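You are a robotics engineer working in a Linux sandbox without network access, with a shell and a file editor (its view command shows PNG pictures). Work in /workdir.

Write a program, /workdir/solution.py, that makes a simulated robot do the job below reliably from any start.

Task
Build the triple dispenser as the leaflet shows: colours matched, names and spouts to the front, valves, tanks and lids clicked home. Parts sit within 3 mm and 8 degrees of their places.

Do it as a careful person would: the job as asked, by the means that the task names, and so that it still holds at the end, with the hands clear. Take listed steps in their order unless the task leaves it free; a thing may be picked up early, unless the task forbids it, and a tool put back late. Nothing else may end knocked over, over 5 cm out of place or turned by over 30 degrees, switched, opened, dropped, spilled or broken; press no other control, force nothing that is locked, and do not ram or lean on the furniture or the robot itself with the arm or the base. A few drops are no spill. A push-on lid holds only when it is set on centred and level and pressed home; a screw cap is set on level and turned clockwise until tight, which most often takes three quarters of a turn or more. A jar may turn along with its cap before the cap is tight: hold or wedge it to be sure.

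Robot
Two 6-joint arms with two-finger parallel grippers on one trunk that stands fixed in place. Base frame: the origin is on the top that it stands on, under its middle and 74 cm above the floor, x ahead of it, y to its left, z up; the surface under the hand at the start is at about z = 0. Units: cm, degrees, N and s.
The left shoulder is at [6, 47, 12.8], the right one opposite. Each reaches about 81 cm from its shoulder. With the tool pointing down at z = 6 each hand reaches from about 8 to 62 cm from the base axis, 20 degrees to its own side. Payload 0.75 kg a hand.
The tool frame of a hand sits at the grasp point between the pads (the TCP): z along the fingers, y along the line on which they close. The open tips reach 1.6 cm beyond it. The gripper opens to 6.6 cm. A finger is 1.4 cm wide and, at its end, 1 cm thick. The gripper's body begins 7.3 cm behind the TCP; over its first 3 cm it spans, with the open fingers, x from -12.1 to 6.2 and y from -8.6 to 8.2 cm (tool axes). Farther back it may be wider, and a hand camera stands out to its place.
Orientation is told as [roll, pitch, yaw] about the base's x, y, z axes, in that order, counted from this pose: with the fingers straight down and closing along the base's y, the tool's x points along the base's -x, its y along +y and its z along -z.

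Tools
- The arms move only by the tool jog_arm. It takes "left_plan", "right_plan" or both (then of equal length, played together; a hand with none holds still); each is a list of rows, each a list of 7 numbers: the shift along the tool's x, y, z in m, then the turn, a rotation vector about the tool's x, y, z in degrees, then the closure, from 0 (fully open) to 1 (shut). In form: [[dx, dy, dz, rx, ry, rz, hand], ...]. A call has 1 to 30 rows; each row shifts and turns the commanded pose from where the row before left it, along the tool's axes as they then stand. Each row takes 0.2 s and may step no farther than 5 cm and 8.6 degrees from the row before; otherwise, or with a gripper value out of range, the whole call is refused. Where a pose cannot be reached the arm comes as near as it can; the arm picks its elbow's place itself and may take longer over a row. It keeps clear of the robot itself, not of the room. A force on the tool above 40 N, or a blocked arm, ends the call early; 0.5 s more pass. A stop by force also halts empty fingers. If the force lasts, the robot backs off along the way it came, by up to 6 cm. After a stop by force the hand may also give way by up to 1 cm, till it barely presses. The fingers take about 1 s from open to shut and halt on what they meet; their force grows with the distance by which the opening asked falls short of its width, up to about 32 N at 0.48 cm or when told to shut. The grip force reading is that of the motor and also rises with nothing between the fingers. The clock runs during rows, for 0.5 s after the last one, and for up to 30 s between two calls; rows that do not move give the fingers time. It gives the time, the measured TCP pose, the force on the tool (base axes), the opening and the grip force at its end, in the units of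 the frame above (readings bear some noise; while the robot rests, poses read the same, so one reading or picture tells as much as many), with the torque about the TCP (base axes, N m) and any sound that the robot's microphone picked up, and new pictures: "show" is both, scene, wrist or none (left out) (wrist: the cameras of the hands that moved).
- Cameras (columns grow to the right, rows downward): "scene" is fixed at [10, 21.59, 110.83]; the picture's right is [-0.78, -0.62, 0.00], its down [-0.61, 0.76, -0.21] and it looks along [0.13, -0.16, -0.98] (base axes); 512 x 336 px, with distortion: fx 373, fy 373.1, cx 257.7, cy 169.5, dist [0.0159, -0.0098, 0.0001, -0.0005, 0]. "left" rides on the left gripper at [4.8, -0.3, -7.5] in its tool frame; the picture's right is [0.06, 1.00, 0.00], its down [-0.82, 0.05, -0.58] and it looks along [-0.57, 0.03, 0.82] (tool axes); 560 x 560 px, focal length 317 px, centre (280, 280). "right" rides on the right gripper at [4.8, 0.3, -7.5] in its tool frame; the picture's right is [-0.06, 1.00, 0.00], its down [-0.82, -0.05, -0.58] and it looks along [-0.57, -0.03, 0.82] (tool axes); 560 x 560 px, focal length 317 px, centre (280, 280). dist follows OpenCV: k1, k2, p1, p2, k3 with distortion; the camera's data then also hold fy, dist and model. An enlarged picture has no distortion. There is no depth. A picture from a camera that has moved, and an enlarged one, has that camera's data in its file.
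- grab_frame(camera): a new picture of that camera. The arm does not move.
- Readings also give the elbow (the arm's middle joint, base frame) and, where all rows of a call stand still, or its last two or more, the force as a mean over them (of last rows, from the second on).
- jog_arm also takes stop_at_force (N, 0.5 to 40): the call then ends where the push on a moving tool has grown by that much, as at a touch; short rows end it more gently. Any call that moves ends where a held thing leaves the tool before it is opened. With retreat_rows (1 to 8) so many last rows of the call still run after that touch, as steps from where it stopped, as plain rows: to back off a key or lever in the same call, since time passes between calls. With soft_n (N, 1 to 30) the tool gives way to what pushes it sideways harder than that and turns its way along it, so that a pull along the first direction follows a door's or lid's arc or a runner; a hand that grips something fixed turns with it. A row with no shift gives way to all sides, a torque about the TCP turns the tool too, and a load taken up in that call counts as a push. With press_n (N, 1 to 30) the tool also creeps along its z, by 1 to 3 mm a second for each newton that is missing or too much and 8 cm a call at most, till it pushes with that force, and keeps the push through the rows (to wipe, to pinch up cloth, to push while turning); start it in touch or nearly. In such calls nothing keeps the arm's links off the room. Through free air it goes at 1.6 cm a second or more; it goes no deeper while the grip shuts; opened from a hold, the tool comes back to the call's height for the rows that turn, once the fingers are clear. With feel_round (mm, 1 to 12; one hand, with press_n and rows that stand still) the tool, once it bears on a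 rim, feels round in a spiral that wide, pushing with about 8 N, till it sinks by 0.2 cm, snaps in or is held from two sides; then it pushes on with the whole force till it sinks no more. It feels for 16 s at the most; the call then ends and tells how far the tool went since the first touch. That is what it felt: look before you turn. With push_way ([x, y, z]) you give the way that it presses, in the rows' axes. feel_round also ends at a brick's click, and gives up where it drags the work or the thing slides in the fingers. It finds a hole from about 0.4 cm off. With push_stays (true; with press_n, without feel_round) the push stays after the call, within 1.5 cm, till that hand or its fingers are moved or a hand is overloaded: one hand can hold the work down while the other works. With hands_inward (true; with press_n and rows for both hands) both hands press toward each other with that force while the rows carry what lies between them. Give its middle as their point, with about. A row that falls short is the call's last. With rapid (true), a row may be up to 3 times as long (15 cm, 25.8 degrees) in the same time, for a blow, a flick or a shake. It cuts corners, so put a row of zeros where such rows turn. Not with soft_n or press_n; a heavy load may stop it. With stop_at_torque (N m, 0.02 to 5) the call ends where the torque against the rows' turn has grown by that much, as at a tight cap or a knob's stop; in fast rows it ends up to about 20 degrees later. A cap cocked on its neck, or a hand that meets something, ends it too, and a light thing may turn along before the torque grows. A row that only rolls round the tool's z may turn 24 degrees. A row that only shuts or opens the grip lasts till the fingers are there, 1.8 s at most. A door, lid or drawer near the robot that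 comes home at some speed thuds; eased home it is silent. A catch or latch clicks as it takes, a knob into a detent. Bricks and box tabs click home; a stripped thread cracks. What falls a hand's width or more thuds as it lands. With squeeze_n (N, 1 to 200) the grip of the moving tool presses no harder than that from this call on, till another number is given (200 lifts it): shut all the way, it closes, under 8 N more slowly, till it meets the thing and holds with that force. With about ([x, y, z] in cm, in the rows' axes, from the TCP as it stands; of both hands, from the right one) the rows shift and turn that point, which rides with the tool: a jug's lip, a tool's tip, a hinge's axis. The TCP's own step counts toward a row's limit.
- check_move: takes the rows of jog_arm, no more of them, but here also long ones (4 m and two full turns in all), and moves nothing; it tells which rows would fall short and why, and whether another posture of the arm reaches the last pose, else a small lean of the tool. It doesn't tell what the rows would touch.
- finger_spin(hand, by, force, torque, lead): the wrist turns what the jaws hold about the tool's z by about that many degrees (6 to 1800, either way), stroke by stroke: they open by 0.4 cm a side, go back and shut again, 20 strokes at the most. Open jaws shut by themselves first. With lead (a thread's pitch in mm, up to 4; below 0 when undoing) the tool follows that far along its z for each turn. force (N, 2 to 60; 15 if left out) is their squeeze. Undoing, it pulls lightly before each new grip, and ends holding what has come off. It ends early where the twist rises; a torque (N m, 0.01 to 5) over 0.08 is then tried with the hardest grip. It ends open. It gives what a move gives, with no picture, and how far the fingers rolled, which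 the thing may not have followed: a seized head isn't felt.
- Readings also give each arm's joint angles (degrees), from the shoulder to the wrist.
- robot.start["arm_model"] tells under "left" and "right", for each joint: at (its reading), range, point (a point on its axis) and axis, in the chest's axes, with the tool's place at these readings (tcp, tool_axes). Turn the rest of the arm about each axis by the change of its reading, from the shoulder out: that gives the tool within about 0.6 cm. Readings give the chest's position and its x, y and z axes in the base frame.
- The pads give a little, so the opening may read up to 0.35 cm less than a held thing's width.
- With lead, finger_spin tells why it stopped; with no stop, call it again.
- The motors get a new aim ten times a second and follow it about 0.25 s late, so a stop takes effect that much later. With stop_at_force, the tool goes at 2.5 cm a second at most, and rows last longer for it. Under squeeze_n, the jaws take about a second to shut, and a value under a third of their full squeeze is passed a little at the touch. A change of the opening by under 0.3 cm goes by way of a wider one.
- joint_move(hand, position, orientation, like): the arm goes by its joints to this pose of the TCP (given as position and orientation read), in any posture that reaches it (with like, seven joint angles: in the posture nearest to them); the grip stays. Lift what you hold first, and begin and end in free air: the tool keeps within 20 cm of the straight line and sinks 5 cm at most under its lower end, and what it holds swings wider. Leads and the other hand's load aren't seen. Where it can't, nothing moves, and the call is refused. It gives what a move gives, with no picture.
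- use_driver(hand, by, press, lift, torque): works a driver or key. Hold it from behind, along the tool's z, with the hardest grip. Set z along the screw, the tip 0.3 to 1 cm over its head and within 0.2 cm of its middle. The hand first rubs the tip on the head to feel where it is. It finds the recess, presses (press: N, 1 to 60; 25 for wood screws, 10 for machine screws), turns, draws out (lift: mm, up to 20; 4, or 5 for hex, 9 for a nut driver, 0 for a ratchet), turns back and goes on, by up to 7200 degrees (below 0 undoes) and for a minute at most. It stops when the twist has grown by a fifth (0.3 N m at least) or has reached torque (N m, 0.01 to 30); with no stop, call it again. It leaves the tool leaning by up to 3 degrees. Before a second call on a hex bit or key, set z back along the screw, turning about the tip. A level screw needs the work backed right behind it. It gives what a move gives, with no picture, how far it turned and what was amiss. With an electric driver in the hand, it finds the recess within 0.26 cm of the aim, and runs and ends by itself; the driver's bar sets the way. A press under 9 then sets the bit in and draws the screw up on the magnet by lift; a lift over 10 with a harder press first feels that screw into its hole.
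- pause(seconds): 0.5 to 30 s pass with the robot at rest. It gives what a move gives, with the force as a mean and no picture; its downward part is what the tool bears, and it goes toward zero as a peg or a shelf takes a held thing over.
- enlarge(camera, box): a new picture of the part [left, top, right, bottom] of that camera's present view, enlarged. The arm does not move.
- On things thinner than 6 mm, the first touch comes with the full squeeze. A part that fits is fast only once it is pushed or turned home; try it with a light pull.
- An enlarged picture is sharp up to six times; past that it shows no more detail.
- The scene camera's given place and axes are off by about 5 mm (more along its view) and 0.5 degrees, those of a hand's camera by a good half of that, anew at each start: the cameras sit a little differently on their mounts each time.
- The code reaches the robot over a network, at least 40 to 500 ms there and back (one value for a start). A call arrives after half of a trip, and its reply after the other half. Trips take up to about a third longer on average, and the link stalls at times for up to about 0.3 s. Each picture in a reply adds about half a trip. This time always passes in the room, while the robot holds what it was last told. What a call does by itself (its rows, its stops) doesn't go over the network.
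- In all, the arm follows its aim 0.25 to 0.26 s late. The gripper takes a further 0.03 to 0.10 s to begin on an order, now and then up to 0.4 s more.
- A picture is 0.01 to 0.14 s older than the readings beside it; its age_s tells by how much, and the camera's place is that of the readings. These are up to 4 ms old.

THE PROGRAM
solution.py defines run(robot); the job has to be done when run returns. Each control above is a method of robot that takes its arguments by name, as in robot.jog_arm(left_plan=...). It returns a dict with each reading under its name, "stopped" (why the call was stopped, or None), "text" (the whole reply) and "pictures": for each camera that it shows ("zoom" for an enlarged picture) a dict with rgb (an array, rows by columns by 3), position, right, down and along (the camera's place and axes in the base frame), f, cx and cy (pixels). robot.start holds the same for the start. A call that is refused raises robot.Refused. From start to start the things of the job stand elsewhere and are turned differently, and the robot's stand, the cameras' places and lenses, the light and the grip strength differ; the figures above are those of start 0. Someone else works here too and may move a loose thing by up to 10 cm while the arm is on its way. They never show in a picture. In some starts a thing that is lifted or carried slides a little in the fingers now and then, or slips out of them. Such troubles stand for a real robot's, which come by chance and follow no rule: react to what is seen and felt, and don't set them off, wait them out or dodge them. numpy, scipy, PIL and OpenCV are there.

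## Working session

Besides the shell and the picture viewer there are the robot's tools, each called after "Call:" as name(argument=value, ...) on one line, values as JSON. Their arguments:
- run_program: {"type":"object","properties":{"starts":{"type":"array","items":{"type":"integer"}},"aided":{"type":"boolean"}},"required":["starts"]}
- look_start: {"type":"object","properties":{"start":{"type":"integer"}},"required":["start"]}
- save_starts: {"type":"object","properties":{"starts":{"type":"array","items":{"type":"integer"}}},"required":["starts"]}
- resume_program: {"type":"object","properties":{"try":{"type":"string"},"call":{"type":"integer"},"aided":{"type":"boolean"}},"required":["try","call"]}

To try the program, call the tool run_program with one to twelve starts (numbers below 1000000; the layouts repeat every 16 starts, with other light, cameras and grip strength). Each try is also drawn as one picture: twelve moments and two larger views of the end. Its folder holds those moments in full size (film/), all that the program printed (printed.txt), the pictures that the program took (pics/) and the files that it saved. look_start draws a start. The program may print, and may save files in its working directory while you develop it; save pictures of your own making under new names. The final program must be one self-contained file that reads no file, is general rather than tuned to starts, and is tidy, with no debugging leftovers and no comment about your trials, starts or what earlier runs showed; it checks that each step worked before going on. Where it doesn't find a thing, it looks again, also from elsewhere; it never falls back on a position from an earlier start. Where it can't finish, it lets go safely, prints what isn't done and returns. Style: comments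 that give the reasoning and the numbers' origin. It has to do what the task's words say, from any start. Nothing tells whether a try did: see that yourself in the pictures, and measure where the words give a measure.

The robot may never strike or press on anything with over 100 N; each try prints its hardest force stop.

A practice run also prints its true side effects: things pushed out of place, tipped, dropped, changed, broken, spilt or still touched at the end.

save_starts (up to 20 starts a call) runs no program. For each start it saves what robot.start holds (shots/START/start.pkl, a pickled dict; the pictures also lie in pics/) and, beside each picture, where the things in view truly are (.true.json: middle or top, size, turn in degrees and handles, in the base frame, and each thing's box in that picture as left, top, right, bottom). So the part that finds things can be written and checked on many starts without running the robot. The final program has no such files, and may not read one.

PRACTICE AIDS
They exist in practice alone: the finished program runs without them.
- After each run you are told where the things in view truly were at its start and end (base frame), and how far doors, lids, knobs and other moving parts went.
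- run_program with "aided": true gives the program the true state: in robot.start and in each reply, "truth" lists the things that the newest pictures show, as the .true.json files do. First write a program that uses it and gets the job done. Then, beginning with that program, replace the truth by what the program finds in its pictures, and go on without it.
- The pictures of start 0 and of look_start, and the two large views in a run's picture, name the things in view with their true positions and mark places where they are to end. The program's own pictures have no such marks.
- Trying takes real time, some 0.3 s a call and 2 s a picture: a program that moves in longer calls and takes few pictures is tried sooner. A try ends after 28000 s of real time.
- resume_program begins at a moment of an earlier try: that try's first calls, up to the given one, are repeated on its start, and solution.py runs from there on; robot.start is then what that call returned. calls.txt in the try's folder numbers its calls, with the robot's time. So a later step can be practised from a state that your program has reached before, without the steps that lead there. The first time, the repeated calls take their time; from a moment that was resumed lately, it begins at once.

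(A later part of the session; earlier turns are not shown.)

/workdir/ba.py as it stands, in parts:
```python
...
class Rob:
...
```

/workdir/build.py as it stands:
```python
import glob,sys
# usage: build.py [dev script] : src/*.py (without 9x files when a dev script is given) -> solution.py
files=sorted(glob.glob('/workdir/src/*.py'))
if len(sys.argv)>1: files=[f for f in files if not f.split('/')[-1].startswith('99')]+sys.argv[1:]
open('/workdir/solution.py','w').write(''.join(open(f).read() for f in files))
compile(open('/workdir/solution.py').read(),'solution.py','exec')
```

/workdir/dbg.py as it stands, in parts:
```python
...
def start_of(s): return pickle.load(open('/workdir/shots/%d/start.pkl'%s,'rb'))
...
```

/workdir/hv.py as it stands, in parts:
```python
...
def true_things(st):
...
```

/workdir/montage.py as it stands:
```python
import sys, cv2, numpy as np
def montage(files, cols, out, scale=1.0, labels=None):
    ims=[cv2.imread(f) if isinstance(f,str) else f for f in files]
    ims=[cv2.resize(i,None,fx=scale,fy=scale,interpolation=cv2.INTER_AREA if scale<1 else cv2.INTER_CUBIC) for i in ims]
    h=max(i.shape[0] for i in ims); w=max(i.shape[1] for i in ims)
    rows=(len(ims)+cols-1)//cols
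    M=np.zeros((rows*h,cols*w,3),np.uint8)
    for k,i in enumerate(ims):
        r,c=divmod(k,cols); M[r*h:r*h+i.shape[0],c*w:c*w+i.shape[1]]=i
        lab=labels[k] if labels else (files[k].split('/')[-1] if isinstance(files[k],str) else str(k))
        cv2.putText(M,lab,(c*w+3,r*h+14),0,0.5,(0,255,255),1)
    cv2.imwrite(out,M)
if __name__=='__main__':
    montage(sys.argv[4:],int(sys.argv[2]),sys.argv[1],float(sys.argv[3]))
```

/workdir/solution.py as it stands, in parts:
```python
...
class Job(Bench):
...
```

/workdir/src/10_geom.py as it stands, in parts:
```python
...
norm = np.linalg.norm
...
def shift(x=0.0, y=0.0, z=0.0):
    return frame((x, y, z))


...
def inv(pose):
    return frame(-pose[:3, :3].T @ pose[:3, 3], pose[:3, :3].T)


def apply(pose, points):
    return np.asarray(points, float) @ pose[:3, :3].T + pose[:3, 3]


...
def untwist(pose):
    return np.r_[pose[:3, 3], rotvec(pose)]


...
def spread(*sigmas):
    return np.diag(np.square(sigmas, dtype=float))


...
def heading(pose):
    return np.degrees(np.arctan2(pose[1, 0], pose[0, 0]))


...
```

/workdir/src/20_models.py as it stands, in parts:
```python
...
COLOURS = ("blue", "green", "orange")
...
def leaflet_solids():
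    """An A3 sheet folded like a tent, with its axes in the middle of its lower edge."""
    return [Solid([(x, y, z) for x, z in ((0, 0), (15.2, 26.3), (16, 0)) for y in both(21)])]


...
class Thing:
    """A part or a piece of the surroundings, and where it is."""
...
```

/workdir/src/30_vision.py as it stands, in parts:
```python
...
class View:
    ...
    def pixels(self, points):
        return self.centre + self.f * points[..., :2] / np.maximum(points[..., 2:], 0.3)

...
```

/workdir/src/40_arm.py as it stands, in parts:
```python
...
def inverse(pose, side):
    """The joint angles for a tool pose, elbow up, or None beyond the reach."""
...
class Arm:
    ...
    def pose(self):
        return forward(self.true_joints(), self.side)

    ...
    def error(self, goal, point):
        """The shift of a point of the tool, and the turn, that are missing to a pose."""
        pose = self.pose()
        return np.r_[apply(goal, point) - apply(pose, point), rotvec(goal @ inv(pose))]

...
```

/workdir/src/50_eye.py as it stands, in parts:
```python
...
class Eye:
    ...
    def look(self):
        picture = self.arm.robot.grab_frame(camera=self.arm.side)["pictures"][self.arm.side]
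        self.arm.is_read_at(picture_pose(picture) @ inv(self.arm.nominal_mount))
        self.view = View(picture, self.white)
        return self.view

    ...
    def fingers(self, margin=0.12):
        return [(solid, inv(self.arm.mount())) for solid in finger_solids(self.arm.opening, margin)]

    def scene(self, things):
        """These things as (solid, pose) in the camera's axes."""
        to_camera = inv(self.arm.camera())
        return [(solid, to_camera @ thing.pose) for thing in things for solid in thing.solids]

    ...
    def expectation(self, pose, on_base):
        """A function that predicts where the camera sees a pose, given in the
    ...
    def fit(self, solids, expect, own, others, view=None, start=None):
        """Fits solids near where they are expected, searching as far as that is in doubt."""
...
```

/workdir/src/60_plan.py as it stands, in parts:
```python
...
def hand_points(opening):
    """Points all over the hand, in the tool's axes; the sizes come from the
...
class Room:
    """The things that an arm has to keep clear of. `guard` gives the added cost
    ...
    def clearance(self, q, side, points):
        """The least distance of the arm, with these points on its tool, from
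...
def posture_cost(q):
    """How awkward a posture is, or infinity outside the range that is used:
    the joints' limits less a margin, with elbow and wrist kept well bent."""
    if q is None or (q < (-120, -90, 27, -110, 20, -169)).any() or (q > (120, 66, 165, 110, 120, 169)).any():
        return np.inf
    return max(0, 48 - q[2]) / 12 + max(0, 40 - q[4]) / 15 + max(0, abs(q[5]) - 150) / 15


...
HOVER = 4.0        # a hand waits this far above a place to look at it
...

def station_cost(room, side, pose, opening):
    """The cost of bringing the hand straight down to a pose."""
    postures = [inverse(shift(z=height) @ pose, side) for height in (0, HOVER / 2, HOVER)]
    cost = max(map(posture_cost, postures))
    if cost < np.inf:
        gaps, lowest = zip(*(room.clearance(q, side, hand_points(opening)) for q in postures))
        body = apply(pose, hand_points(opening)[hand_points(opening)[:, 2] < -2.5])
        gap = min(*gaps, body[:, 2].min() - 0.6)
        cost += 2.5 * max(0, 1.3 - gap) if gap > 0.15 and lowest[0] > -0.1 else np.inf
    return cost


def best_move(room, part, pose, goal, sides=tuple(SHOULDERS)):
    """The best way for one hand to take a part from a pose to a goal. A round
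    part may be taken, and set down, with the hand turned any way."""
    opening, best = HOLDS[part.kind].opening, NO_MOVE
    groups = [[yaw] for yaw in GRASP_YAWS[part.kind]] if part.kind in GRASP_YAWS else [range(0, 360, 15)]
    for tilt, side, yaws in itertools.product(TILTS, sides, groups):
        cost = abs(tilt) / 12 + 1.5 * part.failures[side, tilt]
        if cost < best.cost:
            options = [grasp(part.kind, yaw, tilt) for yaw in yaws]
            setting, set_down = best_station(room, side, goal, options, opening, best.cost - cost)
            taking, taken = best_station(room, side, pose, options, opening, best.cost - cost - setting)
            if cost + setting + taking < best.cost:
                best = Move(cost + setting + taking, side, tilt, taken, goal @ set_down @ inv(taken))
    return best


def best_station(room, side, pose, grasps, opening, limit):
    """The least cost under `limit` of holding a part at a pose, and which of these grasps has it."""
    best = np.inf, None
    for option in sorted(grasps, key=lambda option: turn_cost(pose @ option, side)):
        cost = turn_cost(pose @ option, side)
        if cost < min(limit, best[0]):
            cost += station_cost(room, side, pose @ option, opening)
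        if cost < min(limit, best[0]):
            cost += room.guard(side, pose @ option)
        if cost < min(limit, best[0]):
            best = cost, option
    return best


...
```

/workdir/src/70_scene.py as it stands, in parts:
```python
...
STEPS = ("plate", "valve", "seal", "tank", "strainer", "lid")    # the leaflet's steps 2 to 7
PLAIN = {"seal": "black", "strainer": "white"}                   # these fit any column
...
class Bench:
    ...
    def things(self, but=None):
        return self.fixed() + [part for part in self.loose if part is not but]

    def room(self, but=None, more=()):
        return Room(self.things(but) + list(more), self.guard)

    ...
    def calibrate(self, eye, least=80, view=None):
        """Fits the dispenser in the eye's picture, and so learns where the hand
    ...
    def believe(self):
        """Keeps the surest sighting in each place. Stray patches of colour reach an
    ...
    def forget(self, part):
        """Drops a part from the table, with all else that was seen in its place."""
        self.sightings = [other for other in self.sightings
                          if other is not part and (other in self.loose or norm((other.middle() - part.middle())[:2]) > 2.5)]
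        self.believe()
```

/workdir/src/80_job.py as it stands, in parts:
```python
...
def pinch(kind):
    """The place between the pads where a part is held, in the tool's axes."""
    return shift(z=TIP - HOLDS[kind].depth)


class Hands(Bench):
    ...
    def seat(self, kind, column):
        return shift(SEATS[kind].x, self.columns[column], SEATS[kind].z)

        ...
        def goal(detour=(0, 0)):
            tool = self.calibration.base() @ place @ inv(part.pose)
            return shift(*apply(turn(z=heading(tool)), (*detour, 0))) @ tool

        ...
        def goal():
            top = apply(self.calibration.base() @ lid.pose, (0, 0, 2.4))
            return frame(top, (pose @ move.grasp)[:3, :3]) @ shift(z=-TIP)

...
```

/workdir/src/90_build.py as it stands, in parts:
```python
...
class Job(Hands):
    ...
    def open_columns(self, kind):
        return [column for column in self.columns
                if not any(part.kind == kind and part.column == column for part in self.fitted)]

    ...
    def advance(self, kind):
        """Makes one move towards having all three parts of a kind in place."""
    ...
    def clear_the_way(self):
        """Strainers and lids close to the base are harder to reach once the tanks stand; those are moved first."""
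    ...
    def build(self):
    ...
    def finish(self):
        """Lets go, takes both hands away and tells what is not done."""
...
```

```bash
cd /workdir; cat > plan_test.py <<'E'
from hv import *
import time
def world(st,base):
    r=Rob(start_of(st)); b=Job(r); b.columns=dict(zip(COLOURS,(8.5,0,-8.5))); b.calibration.state[:4]=*base,0,0
    b.guard=lambda side,pose:0.; n=collections.Counter(); b.last_place=None
    b.surroundings.append(Thing('leaflet',None,shift(base[0]+18,base[1]),leaflet_solids()))
    for k,P in true_things(st):
        p=Thing(k,PLAIN.get(k,COLOURS[n[k]%3]),P); n[k]+=1; p.front_known=True; p.evidence=50; b.sightings.append(p)
    b.believe(); return b
for st,base in ((12,(36.5,10)),(9,(31.5,15)),(5,(36.5,10))):
    b=world(st,base); b.search=lambda kind:None; print('start',st); t0=time.time()
    def carry(part,move,column=None):
        global t0
        print('  %-14s %s tilt %d cost %.1f ->'%(part,move.side,move.tilt,move.cost),column or (move.goal[:2,3],round(heading(move.goal))),part.pose[:2,3],'%.1fs'%(time.time()-t0)); t0=time.time()
        if column: b.forget(part); part.pose=b.seat(part.kind,column); part.column=column; b.fitted.append(part)
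        else: part.pose=move.goal; part.relays+=1
    b.carry=carry
    for kind in STEPS:
        if kind=='tank': b.clear_the_way()
        try:
            while b.open_columns(kind): b.advance(kind)
        except Trouble as e: print('  !!',e)
E
python3 plan_test.py
```

```text
start 12
  orange plate   right tilt 0 cost 0.5 -> orange [ 23.6 -10.6] 0.7s
  blue plate     left tilt 0 cost 0.5 -> blue [17.5  3. ] 0.6s
  green plate    right tilt -16 cost 4.1 -> green [ 54.1 -11.5] 0.6s
  green valve    left tilt 0 cost 1.4 -> green [32.17 30.21] 0.5s
  orange valve   left tilt 0 cost 1.4 -> orange [31.58 39.85] 0.5s
  blue valve     left tilt 0 cost 1.6 -> blue [21.79 38.3 ] 0.1s
  seal           left tilt 0 cost 2.4 -> green [25.  48.5] 14.3s
  seal           left tilt 0 cost 2.4 -> blue [43.5 23.2] 6.4s
  seal           left tilt 0 cost 2.7 -> orange [21.  21.3] 1.6s
  green tank     left tilt 0 cost 0.0 -> green [54.5 47.3] 4.5s
  blue tank      left tilt 0 cost 0.1 -> blue [57.3 36.2] 0.1s
  !! no tank is to be seen
  strainer       left tilt 0 cost 0.8 -> green [50.3 24.6] 7.0s
  strainer       right tilt -16 cost 1.6 -> orange [ 35.1 -21.1] 3.1s
  strainer       left tilt -8 cost 4.6 -> blue [45.4  1.8] 6.4s
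  green lid      left tilt -16 cost 3.6 -> green [31.9 -9.7] 6.8s
  blue lid       right tilt 0 cost 5.6 -> (array([17.5, -4.5]), 118) [ 50.7 -29.9] 12.7s
  blue lid       left tilt 0 cost 1.6 -> blue [17.5 -4.5] 1.1s
  !! no lid is to be seen
start 9
  green plate    left tilt 0 cost 0.7 -> green [14.9 11.2] 0.6s
  orange plate   right tilt 0 cost 1.7 -> orange [ 51.  -26.4] 0.5s
  blue plate     right tilt 0 cost 4.8 -> (array([13. ,  4.5]), 99) [ 12.8 -19.1] 4.0s
  blue plate     left tilt 0 cost 0.6 -> blue [13.   4.5] 0.1s
  green valve    left tilt 0 cost 1.4 -> green [18.88 36.23] 0.3s
  orange valve   left tilt 0 cost 1.5 -> orange [29.29 36.91] 0.3s
  blue valve     left tilt 0 cost 1.6 -> blue [27.99 53.1 ] 0.1s
  seal           left tilt 0 cost 2.4 -> orange [25.1 43.2] 17.0s
  seal           left tilt 0 cost 2.7 -> green [53.1 44.7] 8.0s
  seal           left tilt 8 cost 3.3 -> blue [37.8 20.8] 2.4s
  green tank     left tilt 0 cost 0.0 -> green [40.4 49.9] 1.4s
  blue tank      left tilt 0 cost 0.2 -> blue [52.1 38.6] 0.2s
  !! no tank is to be seen
  strainer       left tilt 0 cost 0.7 -> green [42. 10.] 6.6s
  strainer       left tilt 0 cost 0.9 -> blue [23.  -6.3] 3.7s
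  strainer       right tilt -24 cost 2.1 -> orange [ 25.  -24.3] 0.4s
  green lid      left tilt -16 cost 3.5 -> green [41.  -4.8] 6.8s
  blue lid       right tilt 0 cost 5.6 -> (array([16., -6.]), -34) [ 41.5 -30.6] 12.6s
  blue lid       left tilt 0 cost 1.6 -> blue [16. -6.] 0.8s
  !! no lid is to be seen
start 5
  green plate    right tilt -16 cost 1.9 -> green [ 45.7 -29.6] 1.2s
  blue plate     right tilt 0 cost 4.5 -> (array([17.5,  7.5]), 16) [ 14.1 -26.2] 4.0s
  blue plate     left tilt 0 cost 0.5 -> blue [17.5  7.5] 0.7s
  orange plate   right tilt 24 cost 9.2 -> (array([ 13. , -19.5]), -14) [ 54.3 -13.4] 5.0s
  orange plate   right tilt 0 cost 0.5 -> orange [ 13.  -19.5] 0.1s
  blue valve     left tilt 0 cost 1.4 -> blue [20.78 39.27] 0.3s
  green valve    left tilt 0 cost 1.4 -> green [31.7  30.61] 0.3s
  orange valve   left tilt 0 cost 1.6 -> orange [32.03 45.71] 0.2s
  seal           left tilt 0 cost 2.4 -> blue [17.3 15.7] 13.6s
  seal           left tilt 0 cost 2.4 -> green [19.4 24.3] 6.7s
  seal           left tilt 0 cost 2.9 -> orange [50.7 24.9] 2.0s
  green tank     left tilt 0 cost 0.0 -> green [51. 51.] 2.6s
  blue tank      left tilt 0 cost 0.0 -> blue [45.4 39.7] 0.1s
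  !! no tank is to be seen
  strainer       left tilt 0 cost 0.7 -> green [17.5 -2.9] 13.0s
  strainer       right tilt -24 cost 2.0 -> orange [51.9 -5.5] 8.2s
  !! no hand can bring the strainer to its place
  green lid      left tilt -24 cost 4.5 -> green [ 32.2 -13.1] 8.7s
  blue lid       right tilt 0 cost 4.7 -> (array([17.5, -4.5]), -152) [ 29.3 -22.6] 5.3s
  blue lid       left tilt 0 cost 0.7 -> blue [17.5 -4.5] 0.4s
  !! no lid is to be seen
```

```bash
cd /workdir; python3 - <<'E'
s=open('src/60_plan.py').read()
a=s.index("def station_cost"); b=s.index("def best_move")
s=s[:a]+'''def station_cost(room, side, pose, opening, limit=np.inf):
    """The cost of bringing the hand straight down to a pose, or infinity from
    `limit` on. At the very end the tips are meant to come close to things."""
    points, cost, gap = hand_points(opening), 0.0, Room.FAR
    for height in (0, 1.1, HOVER):
        q = inverse(shift(z=height) @ pose, side)
        cost = max(cost, posture_cost(q))
        if cost + 2.5 * max(0, 1.3 - gap) >= limit:
            return np.inf
        distance, lowest = room.clearance(q, side, points)
        gap = min(gap, distance if height else apply(pose, points[points[:, 2] < -2.5])[:, 2].min() - 0.6)
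        if min(gap, distance) < 0.15 or lowest < -0.1:
            return np.inf
    return cost + 2.5 * max(0, 1.3 - gap)


'''+s[b:]
s=s.replace("            cost += station_cost(room, side, pose @ option, opening)\n","            cost += station_cost(room, side, pose @ option, opening, min(limit, best[0]) - cost)\n")
s=s.replace("range(0, 360, 15)]","range(0, 360, 20)]")
open('src/60_plan.py','w').write(s)
E
python3 plan_test.py | tail -22; python3 - <<'E'
from hv import *
print([(k,P[:2,3]) for k,P in true_things(5)])
E
```

```text
start 5
  green plate    right tilt -16 cost 1.4 -> green [ 45.7 -29.6] 0.6s
  blue plate     right tilt 0 cost 4.1 -> (array([17.5,  7.5]), 16) [ 14.1 -26.2] 3.0s
  blue plate     left tilt 0 cost 0.0 -> blue [17.5  7.5] 0.5s
  orange plate   right tilt 24 cost 8.7 -> (array([ 13. , -19.5]), -14) [ 54.3 -13.4] 4.3s
  orange plate   right tilt 0 cost 0.0 -> orange [ 13.  -19.5] 0.1s
  blue valve     left tilt 0 cost 0.0 -> blue [20.78 39.27] 0.1s
  green valve    left tilt 0 cost 0.1 -> green [31.7  30.61] 0.1s
  orange valve   left tilt 0 cost 0.3 -> orange [32.03 45.71] 0.1s
  seal           left tilt 0 cost 0.0 -> blue [17.3 15.7] 1.0s
  seal           left tilt 0 cost 0.2 -> green [50.7 24.9] 0.5s
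  seal           left tilt 0 cost 0.3 -> orange [19.4 24.3] 0.2s
  blue tank      left tilt 0 cost 0.0 -> blue [45.4 39.7] 1.4s
  green tank     left tilt 0 cost 0.0 -> green [51. 51.] 0.0s
  !! no tank is to be seen
  strainer       left tilt 0 cost 0.0 -> blue [17.5 -2.9] 3.7s
  strainer       right tilt -16 cost 1.8 -> orange [51.9 -5.5] 2.6s
  !! no hand can bring the strainer to its place
  green lid      left tilt -24 cost 3.2 -> green [ 32.2 -13.1] 4.3s
  blue lid       right tilt 0 cost 5.8 -> (array([17.5,  1.5]), -136) [ 29.3 -22.6] 7.2s
  blue lid       left tilt 0 cost 1.8 -> blue [17.5  1.5] 0.6s
  !! no lid is to be seen
[('plate', array([ 14.1, -26.2])), ('seal', array([17.3, 15.7])), ('strainer', array([17.5, -2.9])), ('plate', array([ 45.7, -29.6])), ('seal', array([50.7, 24.9])), ('strainer', array([51.9, -5.5])), ('plate', array([ 54.3, -13.4])), ('seal', array([19.4, 24.3])), ('strainer', array([ 60.3, -12.2])), ('valve', array([20.78, 39.27])), ('tank', array([45.4, 39.7])), ('lid', array([ 29.3, -22.6])), ('valve', array([31.7 , 30.61])), ('tank', array([51., 51.])), ('lid', array([ 32.2, -13.1])), ('valve', array([32.03, 45.71]))]
```

```bash
cd /workdir; cat > dev/full.py <<'E'


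# ---- development logging ----
import time, traceback
np.set_printoptions(precision=2, suppress=True, linewidth=190)
DETAIL=open('detail.txt','w')
def log(*a): print(*a,file=DETAIL,flush=True)
class S: clock=0; n=0; ctx=None; quiet=0; calls=0; reply={}; truth=[]; note=[]
def bgr(view): return np.clip(view.image[:,:,::-1]*160,0,255).astype(np.uint8).copy()
def overlay(view,fit):
    im=bgr(view)
    for s in fit.solids:
        Q=apply(fit.pose,s.corners)
        if Q[:,2].min()>.3 and s.colour: cv2.polylines(im,[(cv2.convexHull(view.pixels(Q).astype(np.float32))*16).astype(np.int32)],True,(0,0,255),1,cv2.LINE_AA,4)
    for t,ok in zip(fit.targets,fit.on_edge): cv2.circle(im,tuple(int(round(a)) for a in t),1,(0,255,255) if ok else (255,0,255),-1)
    return im
def wrapm(cls,name):
    def deco(f):
        old=getattr(cls,name); setattr(cls,name,lambda self,*a,**k: f(old,self,*a,**k))
    return deco
FITS=[]
@wrapm(Fit,'__init__')
def _(old,self,*a,**k): old(self,*a,**k); FITS.append(self); del FITS[:-40]
def show(tag,f):
    S.n+=1; cv2.imwrite('o%03d.jpg'%S.n,overlay(f.view,f),[1,80]); log('      fit',S.n,tag,'c%d'%S.calls,f.seen,'%.2f'%f.support,f.change,np.sqrt(np.diag(f.cov))[:3])
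class Proxy:
    def __init__(s,r): s.r=r; s.start=r.start; s.Refused=r.Refused
    def __getattr__(s,n):
        def call(**k):
            r=getattr(s.r,n)(**k); S.calls+=1; S.truth=r.get('truth') or S.truth
            if 'clock' in r: S.clock=r['clock']; S.reply=r
            if r.get('heard'): log('   HEARD',r['heard'],'c%d'%S.calls); S.note.append(r['heard'])
            if n=='jog_arm' and (r['stopped'] or 'short' in r['text']): log('   TEXT c%d'%S.calls,r['text'][:330].replace('\n',' | '))
            return r
        return call
@wrapm(Arm,'lower')
def _(old,self,goal,point,*a):
    S.ctx=goal,point; log('  lower',a,'from',-self.error(goal,point)); r=old(self,goal,point,*a)
    if not r: log('  blocked')
    return r
@wrapm(Arm,'nudge')
def _(old,self,step):
    old(self,step); F=S.reply.get(self.side+'_mean force')
    log('    t%.0f c%d'%(S.clock,S.calls),-self.error(*S.ctx),'F',F,'push %.1f'%(self.force-np.median(self.drag[-5:])),'step',step)
@wrapm(Arm,'press')
def _(old,self,*a): log('  press'); r=old(self,*a); log('  pressed',r); return r
@wrapm(Bench,'calibrate')
def _(old,self,*a): r=old(self,*a); show('base %s'%r,FITS[-1]); return r
@wrapm(Hands,'measure')
def _(old,self,eye,part,d):
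    try: old(self,eye,part,d)
    finally: show('table',FITS[-1])
@wrapm(Hands,'measure_held')
def _(old,self,eye,*a,**k):
    p=self.held.pose; del FITS[:]; old(self,eye,*a,**k); show('held',FITS[0])
    if len(FITS)>1: show('sought',max(FITS[1:],key=lambda f:f.hits*f.support)); S.note.append('sought')
    log('      held moved',untwist(inv(pinch(self.held.kind))@self.held.pose@inv(p)@pinch(self.held.kind)),'w',eye.arm.opening)
@wrapm(Hands,'sight')
def _(old,self,eye,*a):
    if not a: S.note.append('try')
    old(self,eye,*a)
@wrapm(Job,'look_round')
def _(old,self):
    old(self); print('base',self.calibration.state[:4],'n',len(self.loose),'least',round(self.loose[-1].evidence),'fronts?',sum(not p.front_known for p in self.loose),'t',S.clock)
    log('leaflet',[t.pose[:2,3] for t in self.surroundings[1:]])
    for p in self.sightings: log(p,p.pose[:3,3],round(heading(p.pose)),round(p.evidence),p.front_known,p in self.loose)
@wrapm(Job,'carry')
def _(old,self,part,move,column=None):
    S.note=[]; t0=S.clock; log('\n==',part,part.pose[:2,3],move.side,'tilt',move.tilt,'cost %.1f'%move.cost,'->',column or move.goal[:2,3],'t%.0f c%d'%(S.clock,S.calls),inverse(move.goal@move.grasp,move.side))
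    try: old(self,part,move,column)
    except Trouble as e: log('TROUBLE',e); raise
    if column:
        eye=self.eyes[move.side]; eye.look(); rest=[p for p in self.fitted if p is not part]; self.fitted=rest; self.calibrate(eye,40)
        f=eye.fit(part.solids,eye.expectation(part.pose,True),spread(.06,.06,.1,1,1,1),eye.scene(self.things())+eye.fingers()); show('placed',f); self.fitted=rest+[part]
        c=apply(self.calibration.base()@part.pose,(0,0,0)); T=[t for t in S.truth if part.kind in t['name'] and (part.kind!='tank' or 'lid' not in t['name']) and norm(np.array(t['centre'][:2])-c[:2])<3]
        line='%s %s%d %ds x%d %s s%.2f %s'%(part,move.side[0],move.tilt,S.clock-t0,S.note.count('try'),','.join(n for n in S.note if n!='try'),f.support,[(t['foot_top_z'][0],t['tilt']) for t in T])
        log('DONE',line,T)
        if S.note.count('try')>1 or 'pop' in str(S.note) or f.support<.6 or not VERBOSE<1: print(line)
VERBOSE=1
def run(robot):
    job=Job(Proxy(robot))
    try: job.build()
    except (Trouble, robot.Refused) as trouble: print(f"Giving up: {trouble}.")
    job.finish(); print('clicks',dict(job.clicked),'cpu %.0f'%time.process_time())
E
python3 build.py dev/full.py
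```

```text
(no output)
```

Call:
run_program(starts=[9,12], aided=true)

```text
start 9: the program ran to its end; ended at 269 s after 158 calls; force stops 0; side effects: triple plate gel is still touched; picture: runs/018_start9/film.png
truly, at the start (base frame, cm): name plate middle [12.8, -19.1, 1.2], turned 150.0 degrees; rubber seal middle [25.1, 43.2, 0.5], turned -89.0 degrees; strainer middle [23.0, -6.3, 1.5], turned 94.0 degrees; name plate middle [14.9, 11.2, 1.2], turned 158.0 degrees; rubber seal middle [37.8, 20.8, 0.5], turned -171.0 degrees; strainer middle [25.0, -24.3, 1.5], turned 62.0 degrees; name plate middle [51.0, -26.4, 1.2], turned 9.0 degrees; rubber seal middle [53.1, 44.7, 0.5], turned -74.0 degrees; strainer middle [42.0, 10.0, 1.5], turned -102.0 degrees; dosing valve middle [28.5, 54.3, 2.6], turned 157.0 degrees; dispenser tank middle [52.1, 38.6, 4.0], turned -4.0 degrees; tank lid middle [41.5, -30.6, 1.2], turned -176.0 degrees; dosing valve middle [17.6, 36.0, 2.6], turned -80.0 degrees; dispenser tank middle [40.4, 49.9, 4.0], turned -109.0 degrees; tank lid middle [41.0, -4.8, 1.2], turned -107.0 degrees; dosing valve middle [28.2, 36.2, 2.6], turned -57.0 degrees
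truly, at the end (base frame, cm): name plate middle [12.8, -19.1, 1.2], turned 150.0 degrees; rubber seal middle [25.1, 43.2, 0.5], turned -89.0 degrees; strainer middle [23.0, -6.3, 1.5], turned 94.0 degrees; name plate middle [14.9, 11.2, 1.2], turned 158.0 degrees; rubber seal middle [37.8, 20.8, 0.5], turned -171.0 degrees; strainer middle [25.0, -24.3, 1.5], turned 62.0 degrees; name plate middle [26.3, -47.3, 22.5], turned 0.0 degrees; rubber seal middle [53.1, 44.7, 0.5], turned -74.0 degrees; strainer middle [42.0, 10.0, 1.5], turned -102.0 degrees; dosing valve middle [28.5, 54.3, 2.6], turned 157.0 degrees; dispenser tank middle [52.1, 38.6, 4.0], turned -4.0 degrees; tank lid middle [41.5, -30.6, 1.2], turned -176.0 degrees; dosing valve middle [17.6, 36.0, 2.6], turned -80.0 degrees; dispenser tank middle [40.4, 49.9, 4.0], turned -109.0 degrees; tank lid middle [41.0, -4.8, 1.2], turned -107.0 degrees; dosing valve middle [28.2, 36.2, 2.6], turned -57.0 degrees
base [32.04 15.44 -0.05  0.5 ] n 18 least 16 fronts? 0 t 88.3
Giving up: something stands where the orange plate was to be set down.
Not done: blue plate, green plate, orange plate, blue valve, green valve, orange valve, blue seal, green seal, orange seal, blue tank, green tank, orange tank, blue strainer, green strainer, orange strainer, blue lid, green lid, orange lid.
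clicks {'orange': 0} cpu 69

start 12: the program ran to its end; ended at 153 s after 88 calls; force stops 0; side effects: triple plate shampoo is still touched; picture: runs/018_start12/film.png
truly, at the start (base frame, cm): name plate middle [17.5, 3.0, 1.2], turned -28.0 degrees; rubber seal middle [25.0, 48.5, 0.5], turned 35.0 degrees; strainer middle [50.3, 24.6, 1.5], turned -146.0 degrees; name plate middle [54.1, -11.5, 1.2], turned -109.0 degrees; rubber seal middle [43.5, 23.2, 0.5], turned -110.0 degrees; strainer middle [45.4, 1.8, 1.5], turned -66.0 degrees; name plate middle [23.6, -10.6, 1.2], turned -144.0 degrees; rubber seal middle [21.0, 21.3, 0.5], turned -178.0 degrees; strainer middle [35.1, -21.1, 1.5], turned -72.0 degrees; dosing valve middle [21.7, 37.0, 2.6], turned -4.0 degrees; dispenser tank middle [57.3, 36.2, 4.0], turned -86.0 degrees; tank lid middle [50.7, -29.9, 1.2], turned -25.0 degrees; dosing valve middle [30.9, 30.5, 2.6], turned -103.0 degrees; dispenser tank middle [54.5, 47.3, 4.0], turned -63.0 degrees; tank lid middle [31.9, -9.7, 1.2], turned -67.0 degrees; dosing valve middle [30.3, 39.6, 2.6], turned -79.0 degrees
truly, at the end (base frame, cm): name plate middle [17.5, 3.0, 1.2], turned -28.0 degrees; rubber seal middle [25.0, 48.5, 0.5], turned 35.0 degrees; strainer middle [50.3, 24.6, 1.5], turned -146.0 degrees; name plate middle [27.7, -47.0, 22.9], turned -179.0 degrees; rubber seal middle [43.5, 23.2, 0.5], turned -110.0 degrees; strainer middle [45.4, 1.8, 1.5], turned -66.0 degrees; name plate middle [27.3, 1.5, 1.8], turned -90.0 degrees; rubber seal middle [21.0, 21.3, 0.5], turned -178.0 degrees; strainer middle [35.1, -21.1, 1.5], turned -72.0 degrees; dosing valve middle [21.7, 37.0, 2.6],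 turned -4.0 degrees; dispenser tank middle [57.3, 36.2, 4.0], turned -86.0 degrees; tank lid middle [50.7, -29.9, 1.2], turned -25.0 degrees; dosing valve middle [30.9, 30.5, 2.6], turned -103.0 degrees; dispenser tank middle [54.5, 47.3, 4.0], turned -63.0 degrees; tank lid middle [31.9, -9.7, 1.2], turned -67.0 degrees; dosing valve middle [30.3, 39.6, 2.6], turned -79.0 degrees
base [36.66  9.77 -0.01 -0.33] n 18 least 19 fronts? 0 t 85.1
orange plate r0 32s x1 sought,sought s0.73 [(0.6, 0)]
Giving up: something stands where the green plate was to be set down.
Not done: blue plate, green plate, blue valve, green valve, orange valve, blue seal, green seal, orange seal, blue tank, green tank, orange tank, blue strainer, green strainer, orange strainer, blue lid, green lid, orange lid.
clicks {'orange': 0, 'green': 0} cpu 49
```

```bash
cd /workdir; sed -n '/^==/,$p' runs/018_start12/detail.txt | cut -c1-175 | head -150
```

```text
== orange plate [ 23.7  -10.68] right tilt 0 cost 0.0 -> orange t85 c46 [ 66.11  40.55  65.78   0.    73.67 -23.56]
      fit 7 table c48 54 1.00 [ 0.01  0.05 -0.09 -0.01 -0.06  0.03] [0.03 0.03 0.11]
      fit 8 table c50 67 0.97 [-0.01  0.08 -0.1  -0.07 -0.05  0.01] [0.02 0.03 0.06]
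  lower (0.9, 1.1, 0.7) from [-0.28 -0.07  3.88 -0.45 -0.11  0.39]
    t93 c51 [-0.12  0.    2.86 -0.35 -0.17  0.38] F [0.09, 1.17, 2.28] push 0.1 step [-0.22  1.05  0.77 -0.47 -2.    0.42]
    t94 c52 [-0.04  0.08  1.84 -0.26 -0.36  0.03] F [0.1, 0.67, 2.43] push 0.2 step [ 0.    0.98  0.89 -0.23 -1.99  0.31]
    t96 c53 [ 0.04  0.08  0.97 -0.27 -0.38 -0.  ] F [0.51, 0.92, 2.15] push -0.1 step [ 0.    0.81  0.81 -0.16 -1.66  0.11]
  lower (0, 0.5, 0.5) from [ 0.04  0.08  0.97 -0.27 -0.38 -0.  ]
    t97 c54 [ 0.1   0.01  0.36 -0.28 -0.39 -0.03] F [0.25, 1.22, 1.72] push -0.5 step [ 0.    0.41  0.47  0.   -0.91  0.  ]
    t98 c55 [ 0.08 -0.01  0.08 -0.29 -0.4  -0.24] F [0.57, 1.04, 2.32] push 0.1 step [ 0.    0.3   0.33  0.14 -0.66 -0.08]
      fit 9 held c58 65 0.80 [ 0.    0.07 -0.09 -0.08  0.18  0.11] [0.02 0.02 0.04]
      held moved [-0.07 -0.01  0.09 -0.18  0.08 -0.11] w 1.29
      fit 10 base True c60 249 0.67 [-0.07  0.06 -0.08 -0.22 -0.16 -0.  ] [0.01 0.02 0.05]
      fit 11 held c60 59 0.34 [-0.    0.01  0.01  0.1   0.05 -0.04] [0.02 0.04 0.04]
      fit 12 sought c60 40 0.70 [-0.01 -0.11  0.15 -0.38 -0.01 -0.83] [0.04 0.02 0.14]
      held moved [ 0.71  0.01  0.46 -0.04 -6.62  0.83] w 1.29
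  lower (1.7000000000000002, 0.45, 0.7) from [-0.22 -0.64  1.99  5.91  0.15 -0.98]
    t108 c61 [-1.17  0.02  1.46  3.23  1.45  0.87] F [-3.01, -7.62, -0.93] push -2.6 step [ 1.29  3.61 -6.18  0.08  5.19 -0.49]
      fit 13 base False c62 211 0.27 [-0.03 -0.   -0.04 -0.03  0.05 -0.06] [0.04 0.03 0.09]
      fit 14 held c62 215 0.42 [ 0.01 -0.06  0.43 -6.53  0.13  0.82] [0.03 0.04 0.04]
      fit 15 sought c62 186 0.63 [-0.01 -0.06  0.45 -6.77  0.67  0.75] [0.02 0.02 0.03]
      held moved [-0.76 -0.01 -0.36 -0.67  6.76 -0.85] w 1.29
  lower (0.9500000000000001, 0.27, 0.6) from [-1.23  0.53  1.89 -3.5   2.08  1.72]
    t112 c63 [-0.2  -0.01  0.83 -3.64  0.4   0.55] F [1.7, 7.06, 3.23] push 2.9 step [-1.09 -1.6   3.39 -2.01 -3.48  1.05]
  lower (0.55, 0.25, 0.3) from [-0.2  -0.01  0.83 -3.64  0.4   0.55]
    t113 c64 [ 0.11 -0.03  0.39 -3.05 -0.11  0.1 ] F [2.65, 9.72, 2.63] push 2.3 step [ 0.   -0.5   1.39 -0.14 -1.62  0.18]
  lower (0.2, 0.35, 0) from [ 0.11 -0.03  0.39 -3.05 -0.11  0.1 ]
    t114 c65 [ 0.11  0.    0.37 -2.94 -0.11  0.1 ] F [2.58, 10.02, 3.3] push 2.9 step [ 0.    0.11  0.17 -0.   -0.29  0.01]
  blocked
      fit 16 base True c68 436 0.63 [-0.07  0.02 -0.12 -0.21  0.24 -0.04] [0.01 0.01 0.02]
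      fit 17 placed c68 11 0.73 [ 0.02  0.02  0.04 -0.07  0.19 -0.18] [0.05 0.05 0.09]
DONE orange plate r0 32s x1 sought,sought s0.73 [(0.6, 0)] [{'name': 'name plate', 'centre': [27.3, 1.5, 1.8], 'size': [5.4, 1.4, 2.4], 'yaw': -90.0, 'tilt': 0, 'foot_top_z': 

== green plate [ 54.29 -11.96] right tilt -16 cost 1.5 -> green t117 c68 [ 67.3   47.06  54.81   6.7   63.42 -24.46]
      fit 18 table c70 64 1.00 [ 0.   -0.    0.04  0.02 -0.07 -0.01] [0.02 0.03 0.08]
      fit 19 table c72 72 1.00 [ 0.01  0.02 -0.04  0.04 -0.06  0.17] [0.02 0.03 0.05]
  lower (0.9, 1.1, 0.7) from [-0.28 -0.24  3.19 -0.53  0.78 -0.12]
    t125 c73 [ 0.09  0.04  2.58  0.04  0.03 -0.32] F [1.11, 0.88, 2.12] push 0.8 step [-0.05  0.76  0.8   0.25 -1.97 -0.48]
    t126 c74 [0.02 0.04 1.45 0.02 0.23 0.  ] F [1.14, 0.68, 2.25] push 0.5 step [-0.    0.36  1.46  0.18 -1.76 -0.53]
    t127 c75 [ 0.    0.06  0.95  0.12  0.2  -0.02] F [1.2, 0.85, 2.39] push 0.3 step [-0.    0.15  0.8   0.03 -1.03 -0.21]
  lower (0, 0.5, 0.5) from [ 0.    0.06  0.95  0.12  0.2  -0.02]
    t129 c76 [-0.02  0.03  0.5   0.02  0.23 -0.04] F [1.44, 1.04, 1.78] push -0.4 step [ 0.    0.21  0.58  0.   -0.81 -0.17]
    t130 c77 [-0.04  0.04 -0.03  0.13 -0.11  0.24] F [1.49, 1.18, 1.7] push -0.4 step [ 0.    0.24  0.54  0.02 -0.82 -0.18]
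      fit 20 held c80 68 0.76 [0.01 0.14 0.03 0.73 0.2  0.02] [0.02 0.04 0.04]
      held moved [-0.12 -0.01  0.01 -0.2  -0.73  0.04] w 1.31
      fit 21 base False c82 188 0.54 [-0.04 -0.02 -0.12 -0.25  0.04 -0.13] [0.01 0.02 0.03]
      fit 22 held c82 60 0.40 [-0.01 -0.    0.02  0.09  0.08 -0.07] [0.02 0.05 0.04]
      fit 23 sought c82 49 0.59 [-0.04 -0.48 -0.1  -0.65  0.49 -0.81] [0.03 0.13 0.14]
      held moved [ -0.14   0.03   0.69  -0.37 -13.35   0.87] w 1.31
      fit 24 held c85 59 0.64 [ 0.03 -0.15  0.11 -0.7  -0.41  0.47] [0.02 0.06 0.07]
      held moved [ 0.12 -0.01 -0.12  0.38  0.7  -0.49] w 1.31
  lower (0.5, 0.6, 0.6) from [-0.08 -0.11  2.56 -0.24 -0.31  0.27]
    t147 c86 [ 0.   -0.04  1.93 -0.37 -0.02  0.28] F [-2.08, -1.46, 0.47] push 1.7 step [-0.09  0.35  0.47  0.06 -0.77  0.11]
    t148 c87 [ 0.11  0.02  1.58 -0.28 -0.05  0.27] F [1.67, 1.09, 1.54] push 2.7 step [-0.   -0.44  2.01  0.05 -1.66  0.09]
  blocked
TROUBLE something stands where the green plate was to be set down
```

```bash
cd /workdir; p=runs/018_start12; python3 montage.py v/a.png 4 0.85 $p/o009.jpg $p/o010.jpg $p/o011.jpg $p/o012.jpg $p/o015.jpg $p/o017.jpg $p/o021.jpg $p/o022.jpg
```

```text
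(no output)
```

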